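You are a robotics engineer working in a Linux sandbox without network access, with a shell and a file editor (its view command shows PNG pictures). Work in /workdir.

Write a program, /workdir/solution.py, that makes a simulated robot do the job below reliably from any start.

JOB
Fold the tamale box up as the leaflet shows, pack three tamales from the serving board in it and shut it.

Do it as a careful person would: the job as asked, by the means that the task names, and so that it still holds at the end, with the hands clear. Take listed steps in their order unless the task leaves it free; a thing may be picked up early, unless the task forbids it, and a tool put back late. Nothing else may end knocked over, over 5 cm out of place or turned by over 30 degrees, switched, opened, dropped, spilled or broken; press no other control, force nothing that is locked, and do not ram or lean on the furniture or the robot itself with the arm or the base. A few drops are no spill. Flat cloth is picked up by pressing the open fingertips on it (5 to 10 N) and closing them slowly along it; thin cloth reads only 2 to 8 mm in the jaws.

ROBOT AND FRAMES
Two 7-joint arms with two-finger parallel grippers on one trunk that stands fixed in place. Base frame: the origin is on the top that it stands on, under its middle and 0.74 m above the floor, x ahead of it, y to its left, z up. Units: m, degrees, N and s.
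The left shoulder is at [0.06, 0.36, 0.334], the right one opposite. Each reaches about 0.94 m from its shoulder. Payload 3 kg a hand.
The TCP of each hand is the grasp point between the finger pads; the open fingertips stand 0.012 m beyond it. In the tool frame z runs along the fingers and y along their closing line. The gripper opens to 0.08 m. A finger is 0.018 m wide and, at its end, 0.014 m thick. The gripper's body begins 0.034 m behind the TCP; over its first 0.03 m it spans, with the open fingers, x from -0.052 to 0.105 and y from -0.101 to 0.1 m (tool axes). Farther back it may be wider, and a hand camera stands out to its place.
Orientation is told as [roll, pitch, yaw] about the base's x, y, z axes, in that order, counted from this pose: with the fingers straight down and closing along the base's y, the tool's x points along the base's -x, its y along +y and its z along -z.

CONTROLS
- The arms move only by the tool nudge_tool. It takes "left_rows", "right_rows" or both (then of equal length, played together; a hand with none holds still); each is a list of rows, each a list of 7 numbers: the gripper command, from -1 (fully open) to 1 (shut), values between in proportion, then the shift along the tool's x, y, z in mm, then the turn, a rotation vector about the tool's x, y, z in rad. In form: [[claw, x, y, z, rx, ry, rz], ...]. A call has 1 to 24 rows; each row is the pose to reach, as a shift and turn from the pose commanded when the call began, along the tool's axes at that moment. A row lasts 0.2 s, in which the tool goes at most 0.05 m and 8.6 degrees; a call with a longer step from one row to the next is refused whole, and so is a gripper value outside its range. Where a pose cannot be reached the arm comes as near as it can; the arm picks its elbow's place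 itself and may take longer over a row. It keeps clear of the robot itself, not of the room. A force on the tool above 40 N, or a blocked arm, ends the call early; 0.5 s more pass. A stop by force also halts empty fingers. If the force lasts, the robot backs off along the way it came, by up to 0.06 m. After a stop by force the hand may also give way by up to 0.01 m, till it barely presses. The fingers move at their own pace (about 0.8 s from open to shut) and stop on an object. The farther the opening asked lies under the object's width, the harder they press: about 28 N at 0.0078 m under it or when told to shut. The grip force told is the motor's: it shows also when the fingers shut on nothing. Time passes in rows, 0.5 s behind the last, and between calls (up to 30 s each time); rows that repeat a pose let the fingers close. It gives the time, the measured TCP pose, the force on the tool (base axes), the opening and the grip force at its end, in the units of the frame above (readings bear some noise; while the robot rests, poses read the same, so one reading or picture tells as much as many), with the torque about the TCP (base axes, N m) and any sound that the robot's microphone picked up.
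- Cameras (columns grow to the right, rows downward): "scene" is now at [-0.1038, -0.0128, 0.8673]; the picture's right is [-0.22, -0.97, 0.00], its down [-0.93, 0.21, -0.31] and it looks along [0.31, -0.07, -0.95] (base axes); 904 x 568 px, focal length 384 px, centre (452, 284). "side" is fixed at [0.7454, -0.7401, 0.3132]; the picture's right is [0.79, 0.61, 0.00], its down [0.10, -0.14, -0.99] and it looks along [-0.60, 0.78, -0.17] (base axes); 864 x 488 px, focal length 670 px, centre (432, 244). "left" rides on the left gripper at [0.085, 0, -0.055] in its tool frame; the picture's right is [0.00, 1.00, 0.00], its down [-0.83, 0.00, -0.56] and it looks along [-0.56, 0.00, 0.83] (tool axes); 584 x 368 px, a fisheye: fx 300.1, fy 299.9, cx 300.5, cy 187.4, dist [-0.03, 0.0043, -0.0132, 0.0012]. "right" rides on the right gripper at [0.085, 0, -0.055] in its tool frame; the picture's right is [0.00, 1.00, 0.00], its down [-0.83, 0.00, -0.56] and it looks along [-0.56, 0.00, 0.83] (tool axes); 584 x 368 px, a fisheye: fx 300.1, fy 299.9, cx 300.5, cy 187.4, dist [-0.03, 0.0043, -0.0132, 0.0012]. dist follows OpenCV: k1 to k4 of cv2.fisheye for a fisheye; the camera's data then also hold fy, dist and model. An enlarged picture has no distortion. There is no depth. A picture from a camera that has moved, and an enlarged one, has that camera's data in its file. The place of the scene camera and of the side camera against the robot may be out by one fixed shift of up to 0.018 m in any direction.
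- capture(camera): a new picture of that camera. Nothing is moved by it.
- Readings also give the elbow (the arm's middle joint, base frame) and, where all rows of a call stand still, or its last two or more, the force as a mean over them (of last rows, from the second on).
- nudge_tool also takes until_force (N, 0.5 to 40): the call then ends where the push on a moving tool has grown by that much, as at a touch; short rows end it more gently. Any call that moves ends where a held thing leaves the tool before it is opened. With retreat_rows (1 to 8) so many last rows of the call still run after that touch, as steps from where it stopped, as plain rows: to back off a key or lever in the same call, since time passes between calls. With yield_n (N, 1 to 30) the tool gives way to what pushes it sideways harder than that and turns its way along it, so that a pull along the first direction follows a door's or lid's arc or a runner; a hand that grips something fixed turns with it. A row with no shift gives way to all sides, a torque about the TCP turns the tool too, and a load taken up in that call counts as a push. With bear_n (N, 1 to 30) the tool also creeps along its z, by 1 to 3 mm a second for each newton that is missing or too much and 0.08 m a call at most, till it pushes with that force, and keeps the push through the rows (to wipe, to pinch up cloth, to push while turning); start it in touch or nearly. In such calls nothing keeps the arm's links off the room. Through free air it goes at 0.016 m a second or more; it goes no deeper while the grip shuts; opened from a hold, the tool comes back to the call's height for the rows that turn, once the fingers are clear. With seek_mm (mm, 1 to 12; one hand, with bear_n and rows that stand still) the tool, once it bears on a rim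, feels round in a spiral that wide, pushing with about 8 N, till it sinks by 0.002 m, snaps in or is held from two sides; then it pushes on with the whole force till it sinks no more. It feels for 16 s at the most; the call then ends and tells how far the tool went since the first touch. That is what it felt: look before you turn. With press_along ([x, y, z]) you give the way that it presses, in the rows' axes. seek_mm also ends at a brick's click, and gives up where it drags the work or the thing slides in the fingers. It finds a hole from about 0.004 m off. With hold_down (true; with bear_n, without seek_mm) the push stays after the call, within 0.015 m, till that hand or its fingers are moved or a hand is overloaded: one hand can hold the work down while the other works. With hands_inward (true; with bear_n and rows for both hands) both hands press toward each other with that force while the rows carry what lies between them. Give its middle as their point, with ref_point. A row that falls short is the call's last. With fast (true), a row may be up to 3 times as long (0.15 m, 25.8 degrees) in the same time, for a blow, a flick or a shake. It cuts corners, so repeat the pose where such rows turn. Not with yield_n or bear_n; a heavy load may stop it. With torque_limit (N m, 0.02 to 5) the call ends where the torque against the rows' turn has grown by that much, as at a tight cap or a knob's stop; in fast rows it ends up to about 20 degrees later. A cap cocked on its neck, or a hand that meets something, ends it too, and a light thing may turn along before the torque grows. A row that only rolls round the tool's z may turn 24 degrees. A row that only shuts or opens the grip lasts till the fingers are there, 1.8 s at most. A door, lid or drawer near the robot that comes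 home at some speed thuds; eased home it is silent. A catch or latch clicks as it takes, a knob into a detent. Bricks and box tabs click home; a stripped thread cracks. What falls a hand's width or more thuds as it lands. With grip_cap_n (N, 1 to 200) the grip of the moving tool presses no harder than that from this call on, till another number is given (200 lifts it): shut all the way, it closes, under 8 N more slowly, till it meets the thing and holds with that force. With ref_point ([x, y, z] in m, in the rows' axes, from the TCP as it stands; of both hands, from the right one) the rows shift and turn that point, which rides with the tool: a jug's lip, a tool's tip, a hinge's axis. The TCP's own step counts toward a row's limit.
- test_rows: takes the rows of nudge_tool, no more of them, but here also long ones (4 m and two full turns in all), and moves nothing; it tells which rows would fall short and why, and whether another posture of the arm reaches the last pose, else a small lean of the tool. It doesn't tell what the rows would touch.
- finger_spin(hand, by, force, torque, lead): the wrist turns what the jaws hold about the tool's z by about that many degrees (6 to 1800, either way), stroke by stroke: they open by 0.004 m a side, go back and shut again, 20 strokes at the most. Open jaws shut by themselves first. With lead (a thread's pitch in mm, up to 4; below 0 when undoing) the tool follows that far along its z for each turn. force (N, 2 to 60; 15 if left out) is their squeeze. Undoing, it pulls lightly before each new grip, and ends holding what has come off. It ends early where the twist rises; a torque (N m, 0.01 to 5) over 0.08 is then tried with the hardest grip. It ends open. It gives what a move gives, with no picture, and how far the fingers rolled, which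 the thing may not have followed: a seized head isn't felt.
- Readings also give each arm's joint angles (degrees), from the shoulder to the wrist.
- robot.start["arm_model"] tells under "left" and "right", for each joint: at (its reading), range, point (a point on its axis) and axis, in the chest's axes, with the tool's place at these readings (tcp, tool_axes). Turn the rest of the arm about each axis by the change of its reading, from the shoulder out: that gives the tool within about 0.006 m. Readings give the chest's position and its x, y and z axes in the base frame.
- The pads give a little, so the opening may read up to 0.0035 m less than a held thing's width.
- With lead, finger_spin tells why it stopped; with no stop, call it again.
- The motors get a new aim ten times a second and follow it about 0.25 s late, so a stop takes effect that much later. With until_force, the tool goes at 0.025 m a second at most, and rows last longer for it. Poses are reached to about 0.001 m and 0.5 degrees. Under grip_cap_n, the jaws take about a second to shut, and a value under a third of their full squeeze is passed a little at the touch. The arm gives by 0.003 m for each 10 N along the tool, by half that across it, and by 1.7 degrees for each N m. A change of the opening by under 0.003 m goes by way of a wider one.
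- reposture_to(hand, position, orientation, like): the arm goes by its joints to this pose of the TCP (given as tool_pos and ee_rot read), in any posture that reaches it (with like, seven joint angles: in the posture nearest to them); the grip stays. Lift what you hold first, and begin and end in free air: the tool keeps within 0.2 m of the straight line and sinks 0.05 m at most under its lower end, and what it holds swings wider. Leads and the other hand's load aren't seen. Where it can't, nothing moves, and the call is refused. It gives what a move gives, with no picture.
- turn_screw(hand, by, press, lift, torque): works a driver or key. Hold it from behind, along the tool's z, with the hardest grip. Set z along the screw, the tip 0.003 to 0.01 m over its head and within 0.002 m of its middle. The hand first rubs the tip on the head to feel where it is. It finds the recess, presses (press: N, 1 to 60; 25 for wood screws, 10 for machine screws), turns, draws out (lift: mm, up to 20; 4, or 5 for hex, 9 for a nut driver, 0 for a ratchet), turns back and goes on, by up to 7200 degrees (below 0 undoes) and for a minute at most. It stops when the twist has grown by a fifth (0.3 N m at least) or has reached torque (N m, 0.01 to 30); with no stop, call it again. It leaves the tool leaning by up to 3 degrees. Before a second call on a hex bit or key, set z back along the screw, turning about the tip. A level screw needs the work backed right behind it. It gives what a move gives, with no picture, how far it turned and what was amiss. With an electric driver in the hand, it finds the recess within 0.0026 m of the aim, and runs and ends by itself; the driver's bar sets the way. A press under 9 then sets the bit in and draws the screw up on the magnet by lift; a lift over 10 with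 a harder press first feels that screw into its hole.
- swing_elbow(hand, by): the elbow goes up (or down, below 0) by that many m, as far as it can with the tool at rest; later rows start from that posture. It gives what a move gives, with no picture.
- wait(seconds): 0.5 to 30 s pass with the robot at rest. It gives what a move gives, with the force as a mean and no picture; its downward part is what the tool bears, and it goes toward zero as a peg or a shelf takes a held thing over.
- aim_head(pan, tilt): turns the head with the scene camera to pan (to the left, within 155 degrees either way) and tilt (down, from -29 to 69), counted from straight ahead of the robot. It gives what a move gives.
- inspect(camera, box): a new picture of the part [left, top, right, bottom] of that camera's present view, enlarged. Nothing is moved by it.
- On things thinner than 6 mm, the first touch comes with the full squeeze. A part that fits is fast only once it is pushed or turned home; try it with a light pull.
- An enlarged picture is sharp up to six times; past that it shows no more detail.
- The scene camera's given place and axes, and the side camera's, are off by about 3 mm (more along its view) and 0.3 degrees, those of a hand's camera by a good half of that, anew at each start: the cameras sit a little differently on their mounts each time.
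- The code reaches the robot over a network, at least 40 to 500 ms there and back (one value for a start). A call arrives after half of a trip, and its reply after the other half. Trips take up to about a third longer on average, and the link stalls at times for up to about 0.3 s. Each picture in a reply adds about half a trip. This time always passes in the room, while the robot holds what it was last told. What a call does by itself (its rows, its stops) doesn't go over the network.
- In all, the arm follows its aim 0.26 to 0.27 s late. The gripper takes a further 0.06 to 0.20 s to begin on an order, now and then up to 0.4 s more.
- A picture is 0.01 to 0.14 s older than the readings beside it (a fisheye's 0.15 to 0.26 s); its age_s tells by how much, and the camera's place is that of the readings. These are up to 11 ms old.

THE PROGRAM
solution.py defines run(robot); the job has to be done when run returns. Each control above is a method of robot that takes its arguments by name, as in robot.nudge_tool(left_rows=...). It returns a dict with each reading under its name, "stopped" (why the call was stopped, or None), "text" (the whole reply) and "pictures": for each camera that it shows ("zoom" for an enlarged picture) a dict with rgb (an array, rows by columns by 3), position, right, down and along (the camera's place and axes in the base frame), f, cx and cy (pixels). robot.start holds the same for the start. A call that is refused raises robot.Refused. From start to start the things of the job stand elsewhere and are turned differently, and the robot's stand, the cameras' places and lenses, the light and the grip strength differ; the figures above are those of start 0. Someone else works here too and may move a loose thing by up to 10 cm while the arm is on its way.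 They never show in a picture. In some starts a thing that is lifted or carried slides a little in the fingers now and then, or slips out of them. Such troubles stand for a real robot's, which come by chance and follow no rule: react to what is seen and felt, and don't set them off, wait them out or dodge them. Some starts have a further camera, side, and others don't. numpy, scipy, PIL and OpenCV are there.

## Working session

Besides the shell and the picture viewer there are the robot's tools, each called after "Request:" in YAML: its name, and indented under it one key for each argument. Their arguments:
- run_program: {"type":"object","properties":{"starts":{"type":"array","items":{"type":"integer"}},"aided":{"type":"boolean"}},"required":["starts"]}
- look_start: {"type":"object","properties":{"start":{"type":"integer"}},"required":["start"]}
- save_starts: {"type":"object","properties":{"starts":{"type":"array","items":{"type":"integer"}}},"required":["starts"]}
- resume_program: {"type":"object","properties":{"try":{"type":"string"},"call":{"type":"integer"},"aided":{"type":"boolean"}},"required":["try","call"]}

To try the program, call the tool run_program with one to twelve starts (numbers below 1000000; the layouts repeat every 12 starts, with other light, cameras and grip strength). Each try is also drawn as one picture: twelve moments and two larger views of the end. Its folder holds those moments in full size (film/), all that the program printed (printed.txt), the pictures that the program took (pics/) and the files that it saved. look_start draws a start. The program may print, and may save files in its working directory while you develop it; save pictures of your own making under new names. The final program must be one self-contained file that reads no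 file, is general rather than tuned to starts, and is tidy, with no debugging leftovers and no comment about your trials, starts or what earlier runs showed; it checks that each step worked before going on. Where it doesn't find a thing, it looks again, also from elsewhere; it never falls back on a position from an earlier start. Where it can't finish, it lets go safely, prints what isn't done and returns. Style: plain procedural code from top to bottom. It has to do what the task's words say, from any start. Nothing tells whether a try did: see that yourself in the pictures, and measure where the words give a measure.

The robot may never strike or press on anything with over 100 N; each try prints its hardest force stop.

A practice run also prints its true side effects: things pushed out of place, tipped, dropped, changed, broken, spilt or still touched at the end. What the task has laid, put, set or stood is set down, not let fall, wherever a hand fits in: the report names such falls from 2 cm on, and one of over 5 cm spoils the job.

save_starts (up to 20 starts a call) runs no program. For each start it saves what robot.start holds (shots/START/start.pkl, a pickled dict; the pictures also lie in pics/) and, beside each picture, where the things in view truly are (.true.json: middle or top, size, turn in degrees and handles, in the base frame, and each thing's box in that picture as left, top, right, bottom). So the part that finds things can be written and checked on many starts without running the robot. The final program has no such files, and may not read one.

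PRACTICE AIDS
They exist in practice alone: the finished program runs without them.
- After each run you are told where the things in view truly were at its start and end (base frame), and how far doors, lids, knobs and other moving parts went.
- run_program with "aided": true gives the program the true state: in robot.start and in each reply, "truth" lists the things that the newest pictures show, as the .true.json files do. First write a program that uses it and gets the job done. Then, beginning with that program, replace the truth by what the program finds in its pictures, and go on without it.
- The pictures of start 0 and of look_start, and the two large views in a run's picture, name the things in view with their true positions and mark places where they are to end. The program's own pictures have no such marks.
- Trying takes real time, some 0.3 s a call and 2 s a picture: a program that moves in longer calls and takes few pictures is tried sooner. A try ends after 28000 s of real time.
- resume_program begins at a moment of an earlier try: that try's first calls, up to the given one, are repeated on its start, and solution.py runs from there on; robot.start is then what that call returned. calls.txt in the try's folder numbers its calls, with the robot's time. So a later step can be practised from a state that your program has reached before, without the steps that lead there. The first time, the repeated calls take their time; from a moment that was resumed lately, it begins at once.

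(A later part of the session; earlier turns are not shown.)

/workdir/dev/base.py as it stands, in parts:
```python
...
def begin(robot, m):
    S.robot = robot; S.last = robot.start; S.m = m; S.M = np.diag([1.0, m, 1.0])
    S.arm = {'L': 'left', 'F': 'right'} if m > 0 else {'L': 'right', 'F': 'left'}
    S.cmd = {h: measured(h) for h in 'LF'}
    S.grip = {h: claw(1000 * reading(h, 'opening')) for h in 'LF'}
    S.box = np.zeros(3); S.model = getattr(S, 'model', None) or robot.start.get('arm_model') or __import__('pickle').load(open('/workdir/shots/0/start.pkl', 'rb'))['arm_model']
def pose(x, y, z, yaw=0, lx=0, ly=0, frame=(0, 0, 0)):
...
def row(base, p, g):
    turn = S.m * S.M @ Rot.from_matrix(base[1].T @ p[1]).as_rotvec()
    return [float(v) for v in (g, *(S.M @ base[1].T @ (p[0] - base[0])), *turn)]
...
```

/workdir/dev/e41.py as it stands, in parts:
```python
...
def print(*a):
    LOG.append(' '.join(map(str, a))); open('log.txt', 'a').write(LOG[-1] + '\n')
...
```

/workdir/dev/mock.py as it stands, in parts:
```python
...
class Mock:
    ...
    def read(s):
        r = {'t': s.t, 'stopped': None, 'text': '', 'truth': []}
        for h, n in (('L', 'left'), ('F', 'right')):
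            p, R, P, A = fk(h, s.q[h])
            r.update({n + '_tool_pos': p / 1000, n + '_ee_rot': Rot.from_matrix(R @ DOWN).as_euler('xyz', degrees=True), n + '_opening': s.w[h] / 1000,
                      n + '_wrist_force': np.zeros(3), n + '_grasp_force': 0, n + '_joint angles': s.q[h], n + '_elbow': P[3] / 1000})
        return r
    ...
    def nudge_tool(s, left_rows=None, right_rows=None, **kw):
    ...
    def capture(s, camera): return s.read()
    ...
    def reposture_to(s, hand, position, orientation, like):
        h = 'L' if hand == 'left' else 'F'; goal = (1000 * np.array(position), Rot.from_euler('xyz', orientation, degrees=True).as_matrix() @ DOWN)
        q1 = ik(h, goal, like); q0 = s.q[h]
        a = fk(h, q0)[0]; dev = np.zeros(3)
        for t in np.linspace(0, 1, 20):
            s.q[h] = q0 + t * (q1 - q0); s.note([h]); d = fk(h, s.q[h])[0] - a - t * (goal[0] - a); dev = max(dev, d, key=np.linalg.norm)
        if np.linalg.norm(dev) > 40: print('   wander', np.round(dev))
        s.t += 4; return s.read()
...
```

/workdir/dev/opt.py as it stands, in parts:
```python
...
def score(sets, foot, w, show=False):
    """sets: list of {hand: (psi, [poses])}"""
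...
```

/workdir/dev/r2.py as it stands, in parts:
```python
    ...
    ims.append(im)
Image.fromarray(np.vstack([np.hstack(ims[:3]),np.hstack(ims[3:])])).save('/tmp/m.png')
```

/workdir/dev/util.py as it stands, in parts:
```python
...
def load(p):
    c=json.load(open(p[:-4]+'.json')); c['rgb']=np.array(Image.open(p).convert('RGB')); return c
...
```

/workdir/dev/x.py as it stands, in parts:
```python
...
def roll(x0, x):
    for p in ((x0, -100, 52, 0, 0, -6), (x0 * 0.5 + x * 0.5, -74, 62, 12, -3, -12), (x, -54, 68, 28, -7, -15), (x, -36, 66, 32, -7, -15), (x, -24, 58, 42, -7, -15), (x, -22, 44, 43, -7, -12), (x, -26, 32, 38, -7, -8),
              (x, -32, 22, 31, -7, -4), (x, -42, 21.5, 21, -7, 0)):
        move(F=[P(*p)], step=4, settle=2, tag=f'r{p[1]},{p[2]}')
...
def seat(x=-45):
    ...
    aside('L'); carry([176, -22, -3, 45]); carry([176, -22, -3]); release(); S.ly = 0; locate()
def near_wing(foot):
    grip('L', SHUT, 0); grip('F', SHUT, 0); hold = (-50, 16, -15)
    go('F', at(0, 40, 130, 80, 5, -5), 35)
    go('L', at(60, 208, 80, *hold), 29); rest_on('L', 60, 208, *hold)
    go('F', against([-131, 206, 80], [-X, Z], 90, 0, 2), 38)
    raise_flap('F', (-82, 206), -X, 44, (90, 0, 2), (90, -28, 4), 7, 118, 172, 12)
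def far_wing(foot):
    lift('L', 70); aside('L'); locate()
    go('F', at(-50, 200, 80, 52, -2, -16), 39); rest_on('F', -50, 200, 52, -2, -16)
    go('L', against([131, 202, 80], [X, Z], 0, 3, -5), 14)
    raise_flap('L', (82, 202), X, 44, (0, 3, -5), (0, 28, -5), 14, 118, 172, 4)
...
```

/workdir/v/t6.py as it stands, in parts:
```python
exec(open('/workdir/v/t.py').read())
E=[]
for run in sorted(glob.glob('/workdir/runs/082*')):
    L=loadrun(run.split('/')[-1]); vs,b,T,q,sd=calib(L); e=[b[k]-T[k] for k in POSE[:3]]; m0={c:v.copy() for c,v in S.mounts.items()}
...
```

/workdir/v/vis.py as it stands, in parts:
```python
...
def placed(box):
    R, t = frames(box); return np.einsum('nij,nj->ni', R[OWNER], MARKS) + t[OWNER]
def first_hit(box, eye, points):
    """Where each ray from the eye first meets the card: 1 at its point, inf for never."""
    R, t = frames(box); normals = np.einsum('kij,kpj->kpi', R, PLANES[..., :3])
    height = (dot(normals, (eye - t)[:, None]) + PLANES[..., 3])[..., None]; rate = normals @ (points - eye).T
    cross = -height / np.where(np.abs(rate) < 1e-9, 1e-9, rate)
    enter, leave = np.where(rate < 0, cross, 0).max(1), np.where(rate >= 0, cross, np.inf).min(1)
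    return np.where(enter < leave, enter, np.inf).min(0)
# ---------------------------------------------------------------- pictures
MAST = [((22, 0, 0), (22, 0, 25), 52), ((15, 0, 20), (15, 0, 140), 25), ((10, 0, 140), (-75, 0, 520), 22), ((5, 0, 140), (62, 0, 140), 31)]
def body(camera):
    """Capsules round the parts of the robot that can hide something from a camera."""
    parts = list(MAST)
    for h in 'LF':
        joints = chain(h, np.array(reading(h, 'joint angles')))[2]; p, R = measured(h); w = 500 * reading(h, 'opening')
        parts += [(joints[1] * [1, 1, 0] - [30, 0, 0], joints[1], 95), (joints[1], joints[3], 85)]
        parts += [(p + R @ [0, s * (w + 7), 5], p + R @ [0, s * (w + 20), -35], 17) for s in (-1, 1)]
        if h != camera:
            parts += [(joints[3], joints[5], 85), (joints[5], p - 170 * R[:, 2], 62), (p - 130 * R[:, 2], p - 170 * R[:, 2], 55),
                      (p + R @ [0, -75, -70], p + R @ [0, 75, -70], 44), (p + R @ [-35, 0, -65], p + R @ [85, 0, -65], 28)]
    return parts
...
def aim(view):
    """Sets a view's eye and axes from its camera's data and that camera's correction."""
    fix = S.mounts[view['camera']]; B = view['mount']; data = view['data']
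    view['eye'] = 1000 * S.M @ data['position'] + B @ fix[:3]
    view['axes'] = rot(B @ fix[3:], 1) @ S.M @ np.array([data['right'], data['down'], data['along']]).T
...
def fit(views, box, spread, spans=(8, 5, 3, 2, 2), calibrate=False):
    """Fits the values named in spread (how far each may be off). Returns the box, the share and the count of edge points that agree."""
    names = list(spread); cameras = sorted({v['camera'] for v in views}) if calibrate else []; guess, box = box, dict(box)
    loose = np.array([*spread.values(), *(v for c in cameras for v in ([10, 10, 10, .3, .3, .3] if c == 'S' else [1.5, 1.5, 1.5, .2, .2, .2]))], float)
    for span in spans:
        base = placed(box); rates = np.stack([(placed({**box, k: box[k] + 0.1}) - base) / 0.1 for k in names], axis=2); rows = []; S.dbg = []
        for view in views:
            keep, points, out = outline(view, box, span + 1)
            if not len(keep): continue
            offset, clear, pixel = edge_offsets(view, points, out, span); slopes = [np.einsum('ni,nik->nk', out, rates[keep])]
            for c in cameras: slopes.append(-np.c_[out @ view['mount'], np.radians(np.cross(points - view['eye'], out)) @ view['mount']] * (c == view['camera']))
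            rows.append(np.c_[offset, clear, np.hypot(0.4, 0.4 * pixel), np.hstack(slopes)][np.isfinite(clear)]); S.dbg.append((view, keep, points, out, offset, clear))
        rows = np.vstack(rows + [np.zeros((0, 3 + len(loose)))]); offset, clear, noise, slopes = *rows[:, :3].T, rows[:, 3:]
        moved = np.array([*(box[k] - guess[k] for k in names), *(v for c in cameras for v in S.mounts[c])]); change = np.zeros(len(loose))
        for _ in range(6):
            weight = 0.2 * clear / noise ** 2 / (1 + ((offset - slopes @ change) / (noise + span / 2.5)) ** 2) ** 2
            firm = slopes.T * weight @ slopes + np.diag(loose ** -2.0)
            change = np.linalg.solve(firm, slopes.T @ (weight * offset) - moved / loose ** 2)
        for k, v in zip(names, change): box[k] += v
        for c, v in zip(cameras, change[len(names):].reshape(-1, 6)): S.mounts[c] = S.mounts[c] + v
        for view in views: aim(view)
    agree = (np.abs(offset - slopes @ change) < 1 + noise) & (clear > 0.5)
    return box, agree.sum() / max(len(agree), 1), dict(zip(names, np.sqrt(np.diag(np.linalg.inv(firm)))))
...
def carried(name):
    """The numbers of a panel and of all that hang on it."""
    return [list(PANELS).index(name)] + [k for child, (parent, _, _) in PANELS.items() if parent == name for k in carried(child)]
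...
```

```bash
mkdir -p /workdir/p && cd /workdir/p && cat > a_motion.py <<'E'
"""Folds the mailer box, packs three tamales in it and shuts it.

Lengths are in mm, angles in degrees. The work frame is the base frame, mirrored if need be so that the
blank's lid points to +y. Hand 'L' is the one on the lid's side, hand 'F' the one on the front wall's side.
The box frame has its origin under the middle of the box's floor, y toward the lid and x toward the far wall.
A pose is a pair (place of the TCP, tool axes); in a path it may have a gripper command as a third item.
"""
import itertools
import re
from types import SimpleNamespace

import cv2
import numpy as np
from scipy.optimize import least_squares
from scipy.spatial.transform import Rotation

X, Y, Z = np.eye(3)
DOWN = np.diag([-1.0, 1.0, -1.0])
OPEN, SHUT = -1.0, 1.0
POSE = ('x', 'y', 'yaw', 'up', 'pitch')
ASIDE = {'L': (335, 190, 270, -20, 15), 'F': (335, -230, 190, 30, 12)}

S = SimpleNamespace()


class Trouble(Exception):
    """A step went wrong and may be tried again."""


class Unfinished(Exception):
    """The job cannot go on."""


# ---------------------------------------------------------------- geometry

def rot(axis, degrees):
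    return Rotation.from_rotvec(np.asarray(axis, float) * np.radians(degrees)).as_matrix()


def cs(degrees):
    return np.cos(np.radians(degrees)), np.sin(np.radians(degrees))


def unit(v):
    return v / np.maximum(np.linalg.norm(v, axis=-1, keepdims=True), 1e-9)


def dot(a, b):
    return np.sum(a * b, axis=-1)


def shares(count):
    return np.arange(1, count + 1) / count


def claw(width):
    return float(np.clip(1 - width / 40, -1, 1))


def box_frame(box):
    return rot(Z, box['yaw']) @ rot(X, box['pitch']), np.array([box['x'], box['y'], box['up']])


def box_pose():
    return np.array([S.box[key] for key in POSE])


def place(values):
    """Notes the box's pose; height and pitch are zero unless given."""
    S.box.update(zip(POSE, (*values, 0, 0)))


def pose(x, y, z, yaw=0, lean_x=0, lean_y=0):
    """The pose with the fingertips at a point and the wrist leaning toward +x and +y."""
    R = rot(Y, lean_x) @ rot(X, -lean_y) @ rot(Z, yaw) @ DOWN
    return np.array([x, y, z]) - 12 * R[:, 2], R


def at(*args):
    """As pose, in the box frame."""
    p, R = pose(*args)
    B, origin = box_frame(S.box)
    return B @ p + origin, B @ R


def against(point, normals, *hand):
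    """The pose whose shut, rounded fingertips touch the planes through a point of the box frame."""
    R = pose(0, 0, 0, *hand)[1]
    point = np.array(point, float)
    for normal in normals:
        v = -R.T @ normal
        point = point + normal * (5.5 * abs(v[0]) + 14 * abs(v[1]) - 3.5 * v[2] + 3.5 * np.hypot(v[0], v[2]))
    return at(*point, *hand)


def shifted(p, x=0, y=0, z=0):
    return p[0] + rot(Z, S.box['yaw']) @ [x, y, z], p[1]


def tip(p):
    """Where the fingertips of a pose are in the box frame."""
    B, origin = box_frame(S.box)
    return B.T @ (p[0] + 12 * p[1][:, 2] - origin)


# ---------------------------------------------------------------- readings and moves

def set_mirror(sign):
    S.mirror = sign
    S.M = np.diag([1.0, sign, 1.0])
    S.arm = dict(zip('LF', ('left', 'right')[::sign]))
    S.aim = {hand: measured(hand) for hand in 'LF'}
    S.grip = {hand: claw(opening(hand)) for hand in 'LF'}


def reading(hand, name):
    return S.last[f'{S.arm[hand]}_{name}']


def opening(hand):
    return 1000 * reading(hand, 'opening')


def measured(hand):
    R = Rotation.from_euler('xyz', reading(hand, 'ee_rot'), degrees=True).as_matrix()
    return 1000 * S.M @ reading(hand, 'tool_pos'), S.M @ R @ DOWN @ S.M


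def force(hand):
    """The force on a tool, along the box's axes."""
    value = S.last.get(f'{S.arm[hand]}_mean force', reading(hand, 'wrist_force'))
    return rot(Z, -S.box['yaw']) @ S.M @ value


def turn_between(a, b):
    return Rotation.from_matrix(a[1].T @ b[1]).as_rotvec()


def cut_rows(paths, step, turn):
    """Paths of equal length cut into rows, each {hand: (place, axes, gripper command)}."""
    rows = []
    now = {hand: (*S.aim[hand], S.grip[hand]) for hand in paths}
    for goals in zip(*paths.values()):
        goals = {hand: (*goal, now[hand][2])[:3] for hand, goal in zip(paths, goals)}
        ways = {hand: (goals[hand][0] - now[hand][0], turn_between(now[hand], goals[hand])) for hand in paths}
        count = max(max(np.linalg.norm(d) / step, np.degrees(np.linalg.norm(w)) / turn) for d, w in ways.values())
        for t in shares(max(1, int(np.ceil(count - 1e-6)))):
            rows.append({hand: (now[hand][0] + t * d, now[hand][1] @ Rotation.from_rotvec(t * w).as_matrix(),
                                goals[hand][2]) for hand, (d, w) in ways.items()})
        now = goals
    return rows


def tool_row(base, goal):
    shift = S.M @ base[1].T @ (goal[0] - base[0])
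    return [float(v) for v in (goal[2], *shift, *(S.mirror * S.M @ turn_between(base, goal)))]


def play(rows, **options):
    """Plays rows. After a stop it returns those that are left."""
    for part in np.array_split(np.arange(len(rows)), -(-len(rows) // 24)):
        tables = {f'{S.arm[hand]}_rows': [tool_row(S.aim[hand], rows[i][hand]) for i in part] for hand in rows[0]}
        S.last = S.robot.nudge_tool(**tables, **options)
        S.clicks += S.last.get('heard', '').count('click')
        if S.last['stopped']:
            where = re.search(r'row (\d+)', S.last['stopped'])
            done = min(int(where.group(1)), len(part)) if where else len(part)
            left = rows[part[0] + max(0, done - (1 if 'held thing' in S.last['stopped'] else 3)):]
            S.aim = {hand: measured(hand) for hand in 'LF'}
            S.grip.update({hand: goal[2] for hand, goal in left[0].items()})
            return left
        for hand, (p, R, grip) in rows[part[-1]].items():
            short = any('out of reach' in key and key.startswith(S.arm[hand]) for key in S.last)
            S.aim[hand] = measured(hand) if short else (p, R)
            S.grip[hand] = grip
            if np.linalg.norm(S.aim[hand][0] - p) > 15:
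                raise Trouble('a pose is out of reach')
    return []


def move(step=40, turn=8, settle=0, may_stop=False, L=None, F=None, **options):
    """Moves one hand or both along paths, by at most step and turn a row. After a stop it goes on slowly."""
    paths = {hand: path for hand, path in (('L', L), ('F', F)) if path}
    before = {hand: (*S.aim[hand], S.grip[hand]) for hand in 'LF'}
    rows = cut_rows(paths, step, turn)
    rows += rows[-1:] * settle
    patience = 12
    while True:
        rows = play(rows, **options)
        if S.hold and opening(S.hold['hand']) < 1:
            S.hold = None
            raise Trouble('the box slipped out of the fingers')
        if not rows or may_stop or 'until_force' in options:
            return
        harmless = 'held thing' in S.last['stopped']
        patience -= 1 if harmless else 3 if step <= 10 else 6
        if patience <= 0:
            raise Trouble('a hand is blocked')
        rows = [{**before, **row} for row in rows]
        start = cut_rows({hand: [rows[0][hand]] for hand in 'LF'}, *((step, turn) if harmless else (2, 2)))
        rows = start + rows[1:] + rows[-1:]


def move_one(hand, path, **options):
    move(**{hand: path}, **options)


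def grip(hand, command, settle=0, **options):
    move_one(hand, [(*S.aim[hand], command)], settle=settle, **options)


def chain(hand, angles):
    """Tool place, tool axes and a point on each joint's axis at these joint angles."""
    model = S.robot.start['arm_model']['left' if hand == 'L' else 'right']
    R, t, joints = np.eye(3), np.array([0, 0, 334.0]), []
    for point, axis, change in zip(1000 * np.array(model['point']), model['axis'], angles - np.array(model['at'])):
        joints.append(R @ point + t)
        R = R @ rot(unit(np.array(axis)), change)
        t = joints[-1] - R @ point
    return 1000 * R @ model['tcp'] + t, R @ np.array(model['tool_axes']).T, joints


def joints_for(hand, goal, elbow):
    """Joint angles for a pose, with the elbow swung away from the mast by the angle given."""
    side = 1 if hand == 'L' else -1
    p, R = goal[:2]

    def miss(angles):
        a, B, joints = chain(hand, angles)
        line, arm = unit(joints[5] - joints[1]), joints[3] - joints[1]
        swing = np.degrees(np.arctan2(side * arm @ np.cross(Z, line), arm @ (Z - line * line[2])))
        return np.r_[a - p, 200 * Rotation.from_matrix(B @ R.T).as_rotvec(), swing - elbow]

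    azimuth = np.degrees(np.arctan2(360 - side * p[1], p[0] - 60))
    yaw = (side * np.degrees(np.arctan2(-R[1, 0], -R[0, 0])) + 250) % 360 - 250
    guess = [azimuth - 2 * elbow, 15 + abs(elbow) / 2, 2 * elbow, 150, -elbow, 30, azimuth + yaw + elbow]
    q = least_squares(miss, guess, xtol=1e-5, max_nfev=60).x
    twin = np.r_[q[0] % 360 - 180, -q[1], q[2] % 360 - 180, q[3:]]
    return min(q, twin, key=lambda v: (np.abs(v[[0, 2]]).max() > 162, v[1] < 0))


def go(hand, goal, elbow):
    """Goes through free air to a pose in a chosen posture, by rows first where the joints' way is refused."""
    p, R = goal[:2]
    request = dict(hand=S.arm[hand], position=list(S.M @ p / 1000), like=list(joints_for(hand, goal, elbow)),
                   orientation=list(Rotation.from_matrix(S.M @ R @ S.M @ DOWN).as_euler('xyz', degrees=True)))
    for _ in range(2):
        try:
            S.last = S.robot.reposture_to(**request)
        except S.robot.Refused:
            move_one(hand, [(p, R)], step=25, turn=6, settle=1)
            continue
        if S.last['stopped']:
            S.aim = {h: measured(h) for h in 'LF'}
            raise Trouble('an arm met something on its way')
        S.aim[hand] = p, R
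        return


def aside(hand):
    go(hand, pose(*ASIDE[hand]), 30)


def lift(hand, height):
    """Lifts a hand, gently at first."""
    move_one(hand, [shifted(S.aim[hand], z=z) for z in (2.5, 5, 7.5, 10, 14, 20, height)], step=20)


E
cat > b_vision.py <<'E'
# ---------------------------------------------------------------- the box as hinged panels, 3 mm thick

def symmetric(points):
    return points + [(-x, y) for x, y in points[::-1]]


def flipped(points, sign_x, sign_y=1):
    return [(sign_x * x, sign_y * y) for x, y in points]


SIDE = [(86.5, -70.7), (139.2, -70.7), (139.2, 70.7), (86.5, 70.7)]
EAR = [(89.2, 70.7), (137.4, 70.7), (137.4, 110.3), (127.3, 130.3), (89.2, 130.3)]
WING = [(82, 133.4), (90, 135.9), (99.5, 141.1), (109.6, 152.6), (117.7, 165.1), (126.5, 182.4), (126.5, 241.1),
        (82, 258.4)]
# name: (the panel it hangs on, the point of its crease nearest to the origin, its outline in the flat blank)
PANELS = {
    'floor': (None, None, symmetric([(86.5, -74), (86.5, 74)])),
    'far': ('floor', (86.5, 0), SIDE),
    'near': ('floor', (-86.5, 0), flipped(SIDE, -1)),
    'far_front_ear': ('far', (0, -70.7), flipped(EAR, 1, -1)),
    'near_front_ear': ('near', (0, -70.7), flipped(EAR, -1, -1)),
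    'far_back_ear': ('far', (0, 70.7), EAR),
    'near_back_ear': ('near', (0, 70.7), flipped(EAR, -1)),
    'front': ('floor', (0, -74), symmetric([(86.5, -127.1), (86.5, -74)])),
    'rim': ('front', (0, -127.1), symmetric([(83, -133.9), (83, -127.1)])),
    'inner': ('rim', (0, -133.9), symmetric([(81.1, -184.4), (82.9, -133.9)])),
    'back': ('floor', (0, 74), symmetric([(86.5, 74), (86.5, 127)])),
    'lid': ('back', (0, 127), symmetric([(82.4, 127), (82.4, 265.2)])),
    'far_wing': ('lid', (82, 0), WING),
    'near_wing': ('lid', (-82, 0), flipped(WING, -1)),
    'flap': ('lid', (0, 265.2), symmetric([(76.5, 265.2), (65.5, 309.4)])),
}


def build_model():
    """The panels' bounding planes, and marks along the borders of their faces with the normals and panel of each."""
    planes = np.tile([0, 0, 1.0, -3], (len(PANELS), 10, 1))
    planes[:, 1] = 0, 0, -1, 0
    marks = []
    for k, (_, _, outline) in enumerate(PANELS.values()):
        corners = np.c_[outline, np.zeros(len(outline))]
        for j, (a, b) in enumerate(zip(corners, np.roll(corners, 1, 0))):
            normal = unit(np.cross(b - a, Z))
            normal *= np.sign(normal @ (a - corners.mean(0)))
            planes[k, j + 2] = *normal, -normal @ a
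            count = max(1, int(np.linalg.norm(b - a) / 5))
            for x, y, _ in a + np.outer(shares(count) - 0.5 / count, b - a):
                on_tab = y < -184 and 27 < abs(x) < 68
                marks += [(x, y, z, *normal, 0, 0, z / 1.5 - 1, k) for z in (0, 3) if not on_tab]
    marks = np.array(marks)
    beyond = np.c_[marks[:, :2] + 0.8 * marks[:, 3:5], np.full(len(marks), 1.5), np.ones(len(marks))]
    is_cut = ((planes @ beyond.T).max(1) > 0).all(0)
    return planes, marks[:, :3], marks[:, 3:6], marks[:, 6:9], marks[:, 9].astype(int), is_cut


PLANES, MARKS, EDGE_NORMALS, FACE_NORMALS, OWNER, IS_CUT = build_model()


def frames(box):
    """The rotations and shifts that take the panels from the flat blank to their places."""
    found = {'floor': box_frame(box)}
    for name, (parent, crease, _) in list(PANELS.items())[1:]:
        R, t = found[parent]
        pivot = np.array([*crease, 1.5])
        turn = rot(unit(np.cross(pivot, Z)), box[name])
        found[name] = R @ turn, t + R @ (pivot - turn @ pivot)
    return [np.array(values) for values in zip(*found.values())]


def turned(R, vectors):
    return np.einsum('nij,nj->ni', R[OWNER], vectors)


def placed(panels):
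    return turned(panels[0], MARKS) + panels[1][OWNER]


def hanging_on(name):
    """The numbers of a panel and of all that hang on it."""
    children = [child for child, (parent, _, _) in PANELS.items() if parent == name]
    return [list(PANELS).index(name)] + [k for child in children for k in hanging_on(child)]


def first_hit(panels, eye, points):
    """Where the rays from an eye through points first meet the card: 1 is at the point, inf is never."""
    R, t = panels
    normals = np.einsum('kij,kpj->kpi', R, PLANES[..., :3])
    height = dot(normals, (eye - t)[:, None]) + PLANES[..., 3]
    rate = normals @ (points - eye).T
    crossing = -height[..., None] / np.where(np.abs(rate) < 1e-9, 1e-9, rate)
    enter, leave = np.where(rate < 0, crossing, 0).max(1), np.where(rate >= 0, crossing, np.inf).min(1)
    return np.where(enter < leave, enter, np.inf).min(0)


# ---------------------------------------------------------------- pictures

MAST = [((22, 0, 0), (22, 0, 25), 52), ((5, 0, 140), (62, 0, 140), 31), ((15, 0, 20), (15, 0, 140), 25),
        ((10, 0, 140), (-110, 0, 600), 22)]


def robot_capsules(camera):
    """Capsules (end, end, radius) round the parts of the robot that can hide something from a camera."""
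    parts = list(MAST)
    for hand in 'LF':
        joints = chain(hand, np.array(reading(hand, 'joint angles')))[2]
        p, R = measured(hand)
        half = opening(hand) / 2
        parts += [(joints[1] * [1, 1, 0] - 30 * X, joints[1], 95), (joints[1], joints[3], 90)]
        parts += [(p + R @ [0, s * (half + 7), 5], p + R @ [0, s * (half + 20), -35], 17) for s in (-1, 1)]
        if hand != camera:
            parts += [(joints[3], joints[5], 95), (joints[5], p - 150 * R[:, 2], 62),
                      (p + R @ [0, -75, -70], p + R @ [0, 75, -70], 44),
                      (p + R @ [-35, 0, -65], p + R @ [85, 0, -65], 28)]
    return parts


def hidden(view, points):
    distance = np.linalg.norm(points - view.eye, axis=-1)
    ray = (points - view.eye) / distance[..., None]
    covered = np.zeros(distance.shape, bool)
    for a, b, radius in view.capsules:
        a, b = a - view.eye, np.subtract(b, a)
        along = ray @ b
        near = a + np.clip(((ray @ a) * along - a @ b) / np.maximum(b @ b - along ** 2, 1e-6), 0, 1)[..., None] * b
        covered |= np.linalg.norm(near - np.clip(dot(near, ray), 0, distance)[..., None] * ray, axis=-1) < radius
    return covered


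def correct(view):
    """Sets a view's eye and axes from the picture's data and what is known of its camera's seat."""
    error, data = S.seats[view.camera], view.data
    view.eye = 1000 * S.M @ data['position'] + view.mount @ error[:3]
    view.axes = rot(view.mount @ error[3:], 1) @ S.M @ np.array([data['right'], data['down'], data['along']]).T


def make_view(camera, data):
    """A picture with three layers: light, redness, and tint (1 on card, 0 on grey things and on the board)."""
    r, g, b = np.log(cv2.GaussianBlur(data['rgb'].astype(np.float32), (0, 0), 0.7) + 4).transpose(2, 0, 1)
    warm, red, lit = r - b, cv2.GaussianBlur(r + b - 2 * g, (0, 0), 1), g >= min(np.log(35), np.median(g))
    grey = lit & (np.abs(warm - np.percentile(warm[lit], 25)) < 0.04)
    warm, red = warm - np.median(warm[grey]), red - np.median(red[grey])
    view = SimpleNamespace(camera=camera, data=data, capsules=robot_capsules(camera), light=g, red=red,
                           mount=np.eye(3) if camera == 'S' else measured(camera)[1],
                           tint=np.clip((warm - 8 * np.maximum(red - 0.01, 0)) / 0.39, 0, 1.3))
    correct(view)
    return view


def pixels(view, points):
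    d, data = (points - view.eye) @ view.axes, view.data
    if data.get('model') == 'fisheye':
        off = np.hypot(d[..., 0], d[..., 1]) + 1e-9
        angle = np.arctan2(off, d[..., 2])
        scale = np.where(angle < 1.05, angle * np.polyval([*data['dist'][::-1], 1], angle ** 2), 1e3) / off
    else:
        scale = 1 / np.maximum(d[..., 2], 1e-3)
    return d[..., :2] * scale[..., None] * [data['f'], data.get('fy', data['f'])] + [data['cx'], data['cy']]


def sample(view, layer, points):
    """A layer's values at a table of points; nan outside the picture."""
    if not points.size:
        return np.zeros(points.shape[:2])
    uv = np.clip(pixels(view, points), -9, 9999).astype(np.float32)
    return cv2.remap(layer, uv[..., 0], uv[..., 1], cv2.INTER_LINEAR, borderValue=np.nan)


def look(camera):
    """A new view from a hand's camera, or the whole view of the scene camera ('S')."""
    name = S.arm.get(camera, 'scene')
    return make_view(camera, S.robot.capture(camera=name)['pictures'][name])


def close_look(point=None):
    """An enlarged view from the scene camera, of the box unless a point is given."""
    if point is None:
        marks = placed(frames(S.box))
        point = (marks.min(0) + marks.max(0)) / 2
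    size = np.array(S.scene.data['rgb'].shape[1::-1])
    half = np.minimum(S.scene.data['f'] * np.array([0.36, 0.252]), size / 2)
    middle = np.clip(pixels(S.scene, np.array(point, float)), half, size - half)
    reply = S.robot.inspect(camera='scene', box=[int(v) for v in (*(middle - half), *(middle + half))])
    return make_view('S', reply['pictures']['zoom'])


# ---------------------------------------------------------------- fitting the model to pictures

def silhouette(view, panels, margin, among=True):
    """The marks on the box's outline in a view: their numbers, their places and the way out from each."""
    points = placed(panels)
    ray = unit(points - view.eye)
    edge, face = turned(panels[0], EDGE_NORMALS), turned(panels[0], FACE_NORMALS)
    out = unit(np.cross(np.cross(edge, face), ray))
    out *= np.sign(dot(out, edge + face))[:, None]
    keep = np.flatnonzero(among & (dot(edge, ray) * dot(face, ray) < 0))
    for gap in (0.6, margin):
        keep = keep[np.isinf(first_hit(panels, view.eye, points[keep] + gap * out[keep]))]
    keep = keep[~hidden(view, points[keep])]
    return keep, points[keep], out[keep]


def edge_offsets(view, points, out, span):
    """For each point: how far out the card's tint ends, how clearly (nan outside the picture) and how noisily."""
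    pixel = np.linalg.norm(points - view.eye, axis=1) / view.data['f']
    step = np.maximum(0.5 * pixel, span / 16)
    ticks = np.outer(step, np.arange(-22, 23))
    line = points[:, None] + ticks[..., None] * out[:, None]
    side = np.cross(out, unit(points - view.eye))[:, None]
    tint = np.mean([sample(view, view.tint, line + s * side) for s in (-1.5, 0, 1.5)], axis=0)
    seen, tint = np.isfinite(tint).all(1), np.nan_to_num(tint)
    weights = enumerate((0.3, 0.3, 0.2, 0.12, 0.08), 1)
    drop = sum(weight * (tint[:, 5 - k:40 - k] - tint[:, 5 + k:40 + k]) for k, weight in weights)
    best = np.argmax((drop * np.exp(-0.5 * (ticks[:, 5:-5] / span) ** 2))[:, 1:-1], axis=1) + 1
    a, b, c = (drop[np.arange(len(best)), best + k] for k in (-1, 0, 1))
    offset = step * (best - 17 + np.clip(0.5 * (a - c) / np.minimum(a - 2 * b + c, -1e-6), -1, 1))
    return offset, np.where(seen, np.clip((b - 0.18) / 0.2, 0, 1), np.nan), np.hypot(0.4, 0.4 * pixel)


def fit(views, guess, spread, spans=(8, 5, 3, 2, 2), cameras=''):
    """Fits the box's values named in spread (how far each may be off), and the seats of the cameras named.

    Returns the box, the share of its outline that the pictures confirm, and how many marks of it were in sight.
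    """
    box = dict(guess)
    seats = [v for camera in cameras for v in [10 if camera == 'S' else 1.5] * 3 + [0.3 if camera == 'S' else 0.2] * 3]
    loose = np.array([*spread.values(), *seats], float)
    for span in spans:
        panels = frames(box)
        rates = np.stack([placed(frames({**box, k: box[k] + 0.1})) - placed(panels) for k in spread], axis=2) / 0.1
        rows = []
        for view in views:
            keep, points, out = silhouette(view, panels, span + 1)
            by_seat = -np.c_[out @ view.mount, np.radians(np.cross(points - view.eye, out)) @ view.mount]
            rows.append(np.column_stack([*edge_offsets(view, points, out, span), np.einsum('ni,nik->nk', out, rates[keep]),
                                         *(by_seat * (camera == view.camera) for camera in cameras)]))
        rows = np.vstack(rows)
        rows = rows[np.isfinite(rows[:, 1])]
        (offset, clear, noise), slopes = rows[:, :3].T, rows[:, 3:]
        moved = np.array([*(box[k] - guess[k] for k in spread), *(v for camera in cameras for v in S.seats[camera])])
        change = np.zeros(len(loose))
        for _ in range(6):
            weight = 0.2 * clear / noise ** 2 / (1 + ((offset - slopes @ change) / (noise + span / 2.5)) ** 2) ** 2
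            change = np.linalg.solve(slopes.T * weight @ slopes + np.diag(loose ** -2),
                                     slopes.T @ (weight * offset) - moved / loose ** 2)
        for k, value in zip(spread, change):
            box[k] += value
        for camera, value in zip(cameras, change[len(spread):].reshape(-1, 6)):
            S.seats[camera] = S.seats[camera] + value
        for view in views:
            correct(view)
    agree = (np.abs(offset - slopes @ change) < 1 + noise) & (clear > 0.5)
    return box, agree.sum() / max(len(agree), 1), len(agree)


def level_grid(x, y, z, reach, cell):
    ticks = np.arange(-reach, reach + 1, cell, dtype=float)
    return np.stack(np.broadcast_arrays(x + ticks[None], y + ticks[:, None], z), axis=2)


def search(view, box, reach, turn):
    """The box shifted and turned to where its outline best covers the card-coloured part of a view from above."""
    cell, half = 4, 360
    grid = level_grid(box['x'], box['y'], 0, half + reach, cell)
    card = np.nan_to_num(np.clip((sample(view, view.tint, grid) - 0.55) / 0.2, -0.4, 1)) * ~hidden(view, grid)
    found = []
    for yaw in box['yaw'] + np.arange(-turn, turn + 1, 3):
        points = placed(frames({**box, 'yaw': yaw}))
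        shadow = view.eye + (points - view.eye) * view.eye[2] / (view.eye[2] - points[:, 2:])
        shadow = np.int32(16 * (shadow[:, :2] - [box['x'], box['y']] + half) / cell)
        shape = np.zeros((2 * half // cell + 1,) * 2, np.float32)
        for k in range(len(PANELS)):
            cv2.fillConvexPoly(shape, cv2.convexHull(shadow[OWNER == k]), 1, shift=4)
        shape = cv2.erode(shape, np.ones((2, 2)))
        shape = 2.5 * shape - 1.5 * cv2.dilate(shape, np.ones((11, 11)))
        _, score, _, (u, v) = cv2.minMaxLoc(cv2.matchTemplate(np.float32(card), shape, cv2.TM_CCORR))
        found.append((score, box['x'] + cell * u - reach, box['y'] + cell * v - reach, yaw))
    return {**box, **dict(zip(POSE, max(found)[1:]))}


def evidence(views, box, name):
    """How well a panel and those that hang on it match the pictures, by their outline and their cut edges."""
    panels = frames(box)
    moving = np.isin(OWNER, hanging_on(name))
    cut = moving & IS_CUT & (MARKS[:, 2] > 0)
    middles = (placed(panels) - 1.5 * turned(panels[0], FACE_NORMALS))[cut]
    along = turned(panels[0], np.cross(EDGE_NORMALS, Z))[cut]
    total = 0
    for view in views:
        distance = np.linalg.norm(middles - view.eye, axis=1)
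        across = np.cross(along, unit(middles - view.eye))
        shown = (first_hit(panels, view.eye, middles) > 1 - 7 / distance) & ~hidden(view, middles)
        light = sample(view, view.light, middles[:, None] + unit(across)[:, None] * np.linspace(-2.5, 2.5, 7)[:, None])
        total += np.nansum(shown * np.linalg.norm(across, axis=1) * (np.minimum(np.ptp(light, axis=1), 0.45) - 0.2))
        _, points, out = silhouette(view, panels, 4, moving)
        tint = np.minimum(sample(view, view.tint, points[:, None] + out[:, None] * np.array([[-3], [-1.5], [1.5], [3]])), 1)
        total += 0.4 * np.nansum(tint @ [0.5, 0.5, -0.5, -0.5] - 0.3)
    return total


def scan(views, box, **angles):
    """The box with some creases set to those of the given angles that the pictures bear out best."""
    choices = [{**box, **dict(zip(angles, values))} for values in itertools.product(*angles.values())]
    return max(choices, key=lambda choice: evidence(views, choice, next(iter(angles))))


def find_leaflet(views):
    """Middle (x, y) and yaw of the foot of the leaflet's face, or None if it does not stand ahead of the robot."""
    t = np.linspace(0.04, 0.96, 12)
    border = np.r_[np.c_[np.linspace(-195, 195, 24), np.zeros(24)], np.c_[0 * t - 210, 297 * t], np.c_[0 * t + 210, 297 * t]]
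    inward = np.repeat([[0, 1], [1, 0], [-1, 0]], [24, 12, 12], axis=0)
    face = np.array([Y, [0.451, 0, 0.893]])
    best = 360, 200, 0
    for counts, sizes, gap in (((24, 20, 15), (5, 8, 2), 6), ((5, 5, 5), (1.5, 3, 0.7), 3), ((4, 3, 4), (0.5, 1.5, 0.25), 1.8)):
        xs, ys, yaws = (value + size * np.arange(-n, n + 1) for value, n, size in zip(best, counts, sizes))
        spots = np.stack(np.meshgrid(xs, ys, [0]), axis=-1).reshape(-1, 1, 3)
        found = []
        for yaw in yaws:
            inner, outer = (spots + (border + s * gap * inward) @ face @ rot(Z, yaw).T for s in (1, -1))
            steps = [sample(view, view.light, inner) - sample(view, view.light, outer) for view in views]
            scores = np.nan_to_num(np.clip(steps, -0.1, 0.2)).mean((0, 2))
            found.append((scores.max(), *spots[np.argmax(scores), 0, :2], yaw))
        score, *best = max(found)
    return best if score > 0.038 else None


def find_tamales(view, x, y, reach):
    """Up to three tamales round a place, as (x, y, yaw): yellow bars, less red than what lies round them."""
    cell, half = 2, 70
    grid = level_grid(x, y, 23, half + reach, cell)
    yellow = np.float32(np.nan_to_num(np.clip(-sample(view, view.red, grid), 0.09, 0.22), nan=0.09))
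    local = level_grid(0, 0, 0, half, cell)
    yaws, scores = np.arange(-90, 90, 3), []
    for yaw in yaws:
        across, along, _ = np.abs(local @ rot(Z, yaw)).transpose(2, 0, 1)
        distance = np.hypot(across, np.maximum(along - 35, 0))
        bar, ring = distance < 18, (distance >= 18) & (distance < 27)
        scores.append(cv2.matchTemplate(yellow, np.float32(bar / bar.sum() - ring / ring.sum()), cv2.TM_CCORR))
    best, spots = np.max(scores, axis=0), level_grid(x, y, 23, reach, cell)
    found = []
    while len(found) < 3 and best.max() > 0.04:
        v, u = np.unravel_index(np.argmax(best), best.shape)
        yaw = yaws[np.argmax([score[v, u] for score in scores])]
        found.append((*spots[v, u, :2], yaw))
        across, along, _ = np.abs((spots - spots[v, u]) @ rot(Z, yaw)).transpose(2, 0, 1)
        best[(across < 30) & (along < 85)] = 0
    return found


E
cat > /workdir/v/t.py <<'E'
import pickle,sys,glob,time,collections
exec(''.join(open('/workdir/p/'+f).read() for f in ('a_motion.py','b_vision.py')))
exec(open('/workdir/v/truth.py').read())
S.robot=SimpleNamespace(start=pickle.load(open('/workdir/shots/0/start.pkl','rb')))
def loadrun(run): return pickle.load(open(f'/workdir/runs/{run}/looks.pkl','rb'))
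def setlook(l):
    global measured,reading
    S.mirror=l['m']; S.M=np.diag([1.,l['m'],1])
    measured=lambda h:l['tool'][h]
    reading=lambda h,k:l['q'][h] if k=='joint angles' else l['w'][h]/1000
def views_of(l,cams='SLF'):
    setlook(l); return [make_view(c,{**p,'rgb':cv2.imdecode(p['rgb'],1)}) for c,p in l['pics'].items() if c in cams]
def draw(view,box,w=900,caps=True):
    im=np.ascontiguousarray(view.data['rgb'][...,::-1]); k=w/im.shape[1]
    if caps:
        h,ww=im.shape[:2]; d=view.data; u,v=np.meshgrid((np.arange(0,ww,4)-d['cx'])/d['f'],(np.arange(0,h,4)-d['cy'])/d['f']); r=np.hypot(u,v)+1e-9
        ray=unit((np.stack([u/r*np.sin(r),v/r*np.sin(r),np.cos(r)],2) if d.get('model') else np.stack([u,v,u*0+1],2))@view.axes.T)
        hid=cv2.resize(hidden(view,view.eye+ray*np.where(ray[...,2:]<-.05,view.eye[2]/-np.minimum(ray[...,2:],-.05),2000)).astype(np.uint8),(ww,h))>0
        im[hid]=im[hid]*0.8+np.array([50,0,0])
    im=cv2.resize(im,None,fx=k,fy=k,interpolation=cv2.INTER_AREA)
    if box:
        keep,points,out=silhouette(view,frames(box),3); offset,clear,_=edge_offsets(view,points,out,2)
        for p,o,c in zip((pixels(view,points)+.5)*k-.5,offset,clear):
            if np.isfinite(c): cv2.circle(im,tuple(np.int32(p*16)),20,(0,255,0) if abs(o)<1.5 and c>.5 else (0,0,255),-1,cv2.LINE_AA,4)
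    return im
def montage(ims,n):
    h=max(i.shape[0] for i in ims); ims=[np.pad(i,((0,h-i.shape[0]),(0,0),(0,0))) for i in ims]
    while len(ims)%n: ims.append(ims[0]*0)
    cv2.imwrite('/tmp/m.png',np.vstack([np.hstack(ims[i:i+n]) for i in range(0,len(ims),n)]))
def calib(L):
    S.seats={c:np.zeros(6) for c in 'SLF'}
    vs=[v for l in L[:4] for v in views_of(l)]; T=truth_of(L[0]['truth'],L[0]['m'],truth_of(L[2]['truth'],L[0]['m']))
    b=search(vs[0],{**dict.fromkeys((*POSE,*PANELS),0.),'x':200,'y':100},160,45)
    b=fit(vs[:1],b,dict(x=20,y=20,yaw=5))[0]
    bh=fit(vs[1:],b,dict(x=30,y=30,yaw=5),spans=(25,18,12,8,5,3))[0]
    S.seats['S'][:2]+=[bh['x']-b['x'],bh['y']-b['y']]; correct(vs[0])
    return vs,fit(vs,bh,dict(x=20,y=20,yaw=5),spans=(6,4,3,2,2,2),cameras='SLF')[0],T
E
cat > /workdir/v/truth.py <<'E'
def r1(v): return '[' + ' '.join(f'{x:.1f}' for x in v) + ']'
PIV={k:np.array([*v,1.5]) for k,v in {'floor':(0,0),'far':(86.5,0),'near':(-86.5,0),'front':(0,-74),'back':(0,74),'rim':(0,-127.1),'inner':(0,-133.9),'lid':(0,127),'flap':(0,265.2),'far_wing':(82,196.2),'near_wing':(-82,196.2),'far_front_ear':(113.7,-70.7),'near_front_ear':(-113.7,-70.7),'far_back_ear':(113.7,70.7),'near_back_ear':(-113.7,70.7)}.items()}
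def truth_of(truth,m,prev=None,exact=True):
    b=dict(prev or dict.fromkeys((*POSE,*PANELS,'tilt'),0.)); near,far=('left','right') if m>0 else ('right','left'); piv={}
    for t in truth:
        n=t['name']
        if n=='tamale box': b.update(x=1000*t['centre'][0],y=1000*m*t['centre'][1],yaw=((t['yaw'] if m>0 else 180-t['yaw'])+180)%360-180,up=max(0,1000*t['centre'][2]-2),tilt=t['tilt']); piv['floor']=1000*np.array(t['centre'])*[1,m,1]
        elif 'now' in t and n.startswith('tamale box '):
            k=n[11:].replace(near,'near').replace(far,'far').replace(' side','').replace('wall top','rim').replace(' wall','').replace('lid ','').replace(' ','_'); b[k]=t['now']; piv[k]=1000*np.array(t['pivot'])*[1,m,1]
    if exact and 'floor' in piv and len(piv)>2:
        idx={k:i for i,k in enumerate(PANELS)}; flat=b['tilt']<1
        def res(v):
            R,t=frames({**b,**dict(zip(POSE,v))}); return np.r_[np.concatenate([(R[idx[k]]@PIV[k]+t[idx[k]]-p)*(1 if flat or k in('floor','far','near','front','back') else .5) for k,p in piv.items()]),v[4]*(30 if flat else 0.02),v[3]*(30 if flat and b['up']<1 else 0)]
        b.update(zip(POSE,least_squares(res,[b['x'],b['y'],b['yaw'],b['up'],0],xtol=1e-4,diff_step=1e-4).x))
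    return b
E
cd /workdir/v; cat > t5.py <<'E'
exec(open('/workdir/v/t.py').read())
E=collections.defaultdict(list)
for run in sorted(glob.glob('/workdir/runs/082*')):
    L=loadrun(run.split('/')[-1])
    if len(L)<14: continue
    vs,b,T=calib(L); Ts=[T]*4
    for l in L[4:]: Ts.append(truth_of(l['truth'],l['m'],Ts[-1]))
    for i,l in enumerate(L[4:],4):
        T=Ts[i]
        if l['tag'] in('board','tamale') or l['tag']=='locate' and T['back']>20 and T['lid']<20:
            v=views_of(l,'L' if l['tag']=='tamale' else 'S')[0]; tt=[(1000*t['centre'][0],1000*l['m']*t['centre'][1],(l['m']*t['yaw']+90)%180-90) for t in l['truth'] if t['name']=='tamale']
            f=find_tamales(v,*((*l['tool']['L'][0][:2]-[0,2],40) if l['tag']=='tamale' else (170,-120,240)))
            E['tam',l['tag']].append(f"{len(f)}/{len(tt)}"+''.join(str(min((np.subtract(p,t) for t in tt),key=lambda d:np.hypot(*d[:2])).round().astype(int)) for p in f[:1 if l['tag']!='locate' else 3]))
        if l['tag'] not in('locate','front'): continue
        key=sum(int(T[k]>v) for k,v in (('far',20),('far',55),('near',20),('front',45),('far_back_ear',45),('near_wing',45),('far_wing',45),('back',20),('back',60)))
        if key==0 and i>4: continue
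        vs=views_of(l,'S'); b,q,n=fit(vs,T,dict(x=10,y=10,yaw=5),spans=(3,2))
        todo={0:['far'],1:['far'],2:['far','near'],3:['near','far_front_ear','near_front_ear'],4:['front','far_back_ear','near_back_ear'],5:['far_back_ear','near_back_ear','near_wing','far_wing'],7:['near_wing','far_wing','flap','back'],8:['back','flap','near_wing','far_wing']}.get(key,[])
        for k in todo: E[l['tag'],key,k].append(f"{T[k]:.0f}:{scan(vs,b,**{k:range(-20,131,3)})[k]-T[k]:+.0f}")
        if key==9:
            t0=time.time(); c=scan(vs,b,back=range(28,93,4),lid=range(0,93,4)); E['shut',].append(f"{T['lid']:.0f}: {c['back']},{c['lid']} {time.time()-t0:.0f}s")
for k,v in E.items(): print(*k,' '.join(v))
E
time python3 t5.py
```

```text
locate 0 far -0:+1 -0:+1 -0:+1 -0:+1 -0:+1 -0:+1 -0:+1
locate 1 far 42:+2 43:+3 42:+0 42:+1 42:+1 41:+2 43:+3
locate 2 far 64:+0 65:-1 65:-1 64:-0 65:-1 63:+1 65:-1
locate 2 near 0:+4 0:+4 0:+4 0:+4 0:+4 0:+4 0:+4
locate 3 near 80:-1 79:-0 79:-0 80:-2 80:-1 79:-0 79:-0
locate 3 far_front_ear 0:+97 0:+94 0:+7 0:+97 0:+7 0:+94 0:+7
locate 3 near_front_ear -16:-1 -14:+0 -15:+1 -16:-1 -16:-1 -12:+1 -14:+0
front 3 near 78:+1 76:-0 77:-1 77:-1 77:-1 77:-1 76:-0
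front 3 far_front_ear 67:+0 66:+1 64:+0 66:+1 67:+3 66:+1 64:+3
front 3 near_front_ear 61:-0 63:+1 63:+1 62:-1 62:-1 62:-1 63:+1
locate 4 front 90:+2 90:+2 90:+2 90:+2 90:+1 90:+2 90:+2
locate 4 far_back_ear -0:+1 -0:+1 0:+1 -0:+1 0:+1 -0:+1 0:+1
locate 4 near_back_ear -16:+5 -14:+3 -15:+4 -16:+5 -16:+5 -12:+4 -14:+3
locate 5 far_back_ear 90:+7 90:+1 90:+7 91:-0 90:+1 90:+1
locate 5 near_back_ear 91:+0 91:+0 92:+2 89:-85 90:+0 91:+0
locate 5 near_wing 0:+4 0:+4 0:+4 0:-2 0:+4 0:-2
locate 5 far_wing 1:+0 1:+0 1:+0 1:+0 1:+0 1:+0
locate 7 near_wing 94:-0 95:-1 94:-0 94:-0
locate 7 far_wing 95:+2 96:+1 94:-0 95:+2
locate 7 flap 0:+1 0:-2 0:-2 0:+1
locate 7 back -0:+1 -0:+1 -0:+1 -0:+1
tam locate 3/3[0 1 3][0 1 2][4 3 4] 3/3[-4  0 -1][-1  1 -2][-3  1 -1] 3/3[0 1 1][ 0  1 -3][ 0  1 -1] 3/3[-4  0 -2][-4  1 -1][-6  0 -1] 2/3[ 0  1 -3][ 0  1 -1] 3/3[ 0  0 -1][-1  1 -1][-2  2 -1] 3/3[0 1 1][0 1 3][-2  1 -1] 3/3[-2  0 -1][-5  0  0][-4  0 -1] 3/3[-2  1  1][-2  1 -3][-2 -1 -1] 3/3[-2 -1 -2][-6 -1 -1][-8  0 -1]
locate 8 back 32:+2 32:-1 32:+2 32:-1 33:+1 32:-1 32:-1 32:-1 33:+1 32:-1
locate 8 flap 59:+2 59:+2 56:+2 56:+2 58:-0 58:-0 60:+1 60:+1 59:+2 59:+2
locate 8 near_wing 94:-0 94:-0 94:+0 94:+3 94:-0 94:-0 94:+0 94:+0 94:+0 94:+0
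locate 8 far_wing 94:+2 94:+2 95:+2 95:-1 96:+1 96:+1 94:+0 94:+0 95:-1 95:-1
tam board 3/3[0 1 3] 3/3[0 1 1] 2/3[2 1 3] 3/3[0 1 1] 3/3[-2  1  1]
tam tamale 1/3[ 0  1 -1] 1/3[2 1 3] 1/3[2 0 1] 1/3[-2 -1 -1] 1/3[-2 -3 -3] 1/3[ 0 -2  1] 1/3[ 0 -1 -1] 1/3[ 0 -2 -3] 1/3[0 0 1] 1/3[ 0 -3 -1] 1/3[ 0 -5 -3] 1/3[ 0 -5  1] 1/3[-2 -3 -1] 1/3[-2 -5 -3] 1/3[-2 -4  1]
shut 92: 88,52 3s 48: 68,32 2s 92: 88,52 3s 48: 68,32 3s 92: 88,56 3s
real	1m40.611s
user	1m37.339s
sys	0m1.862s
```

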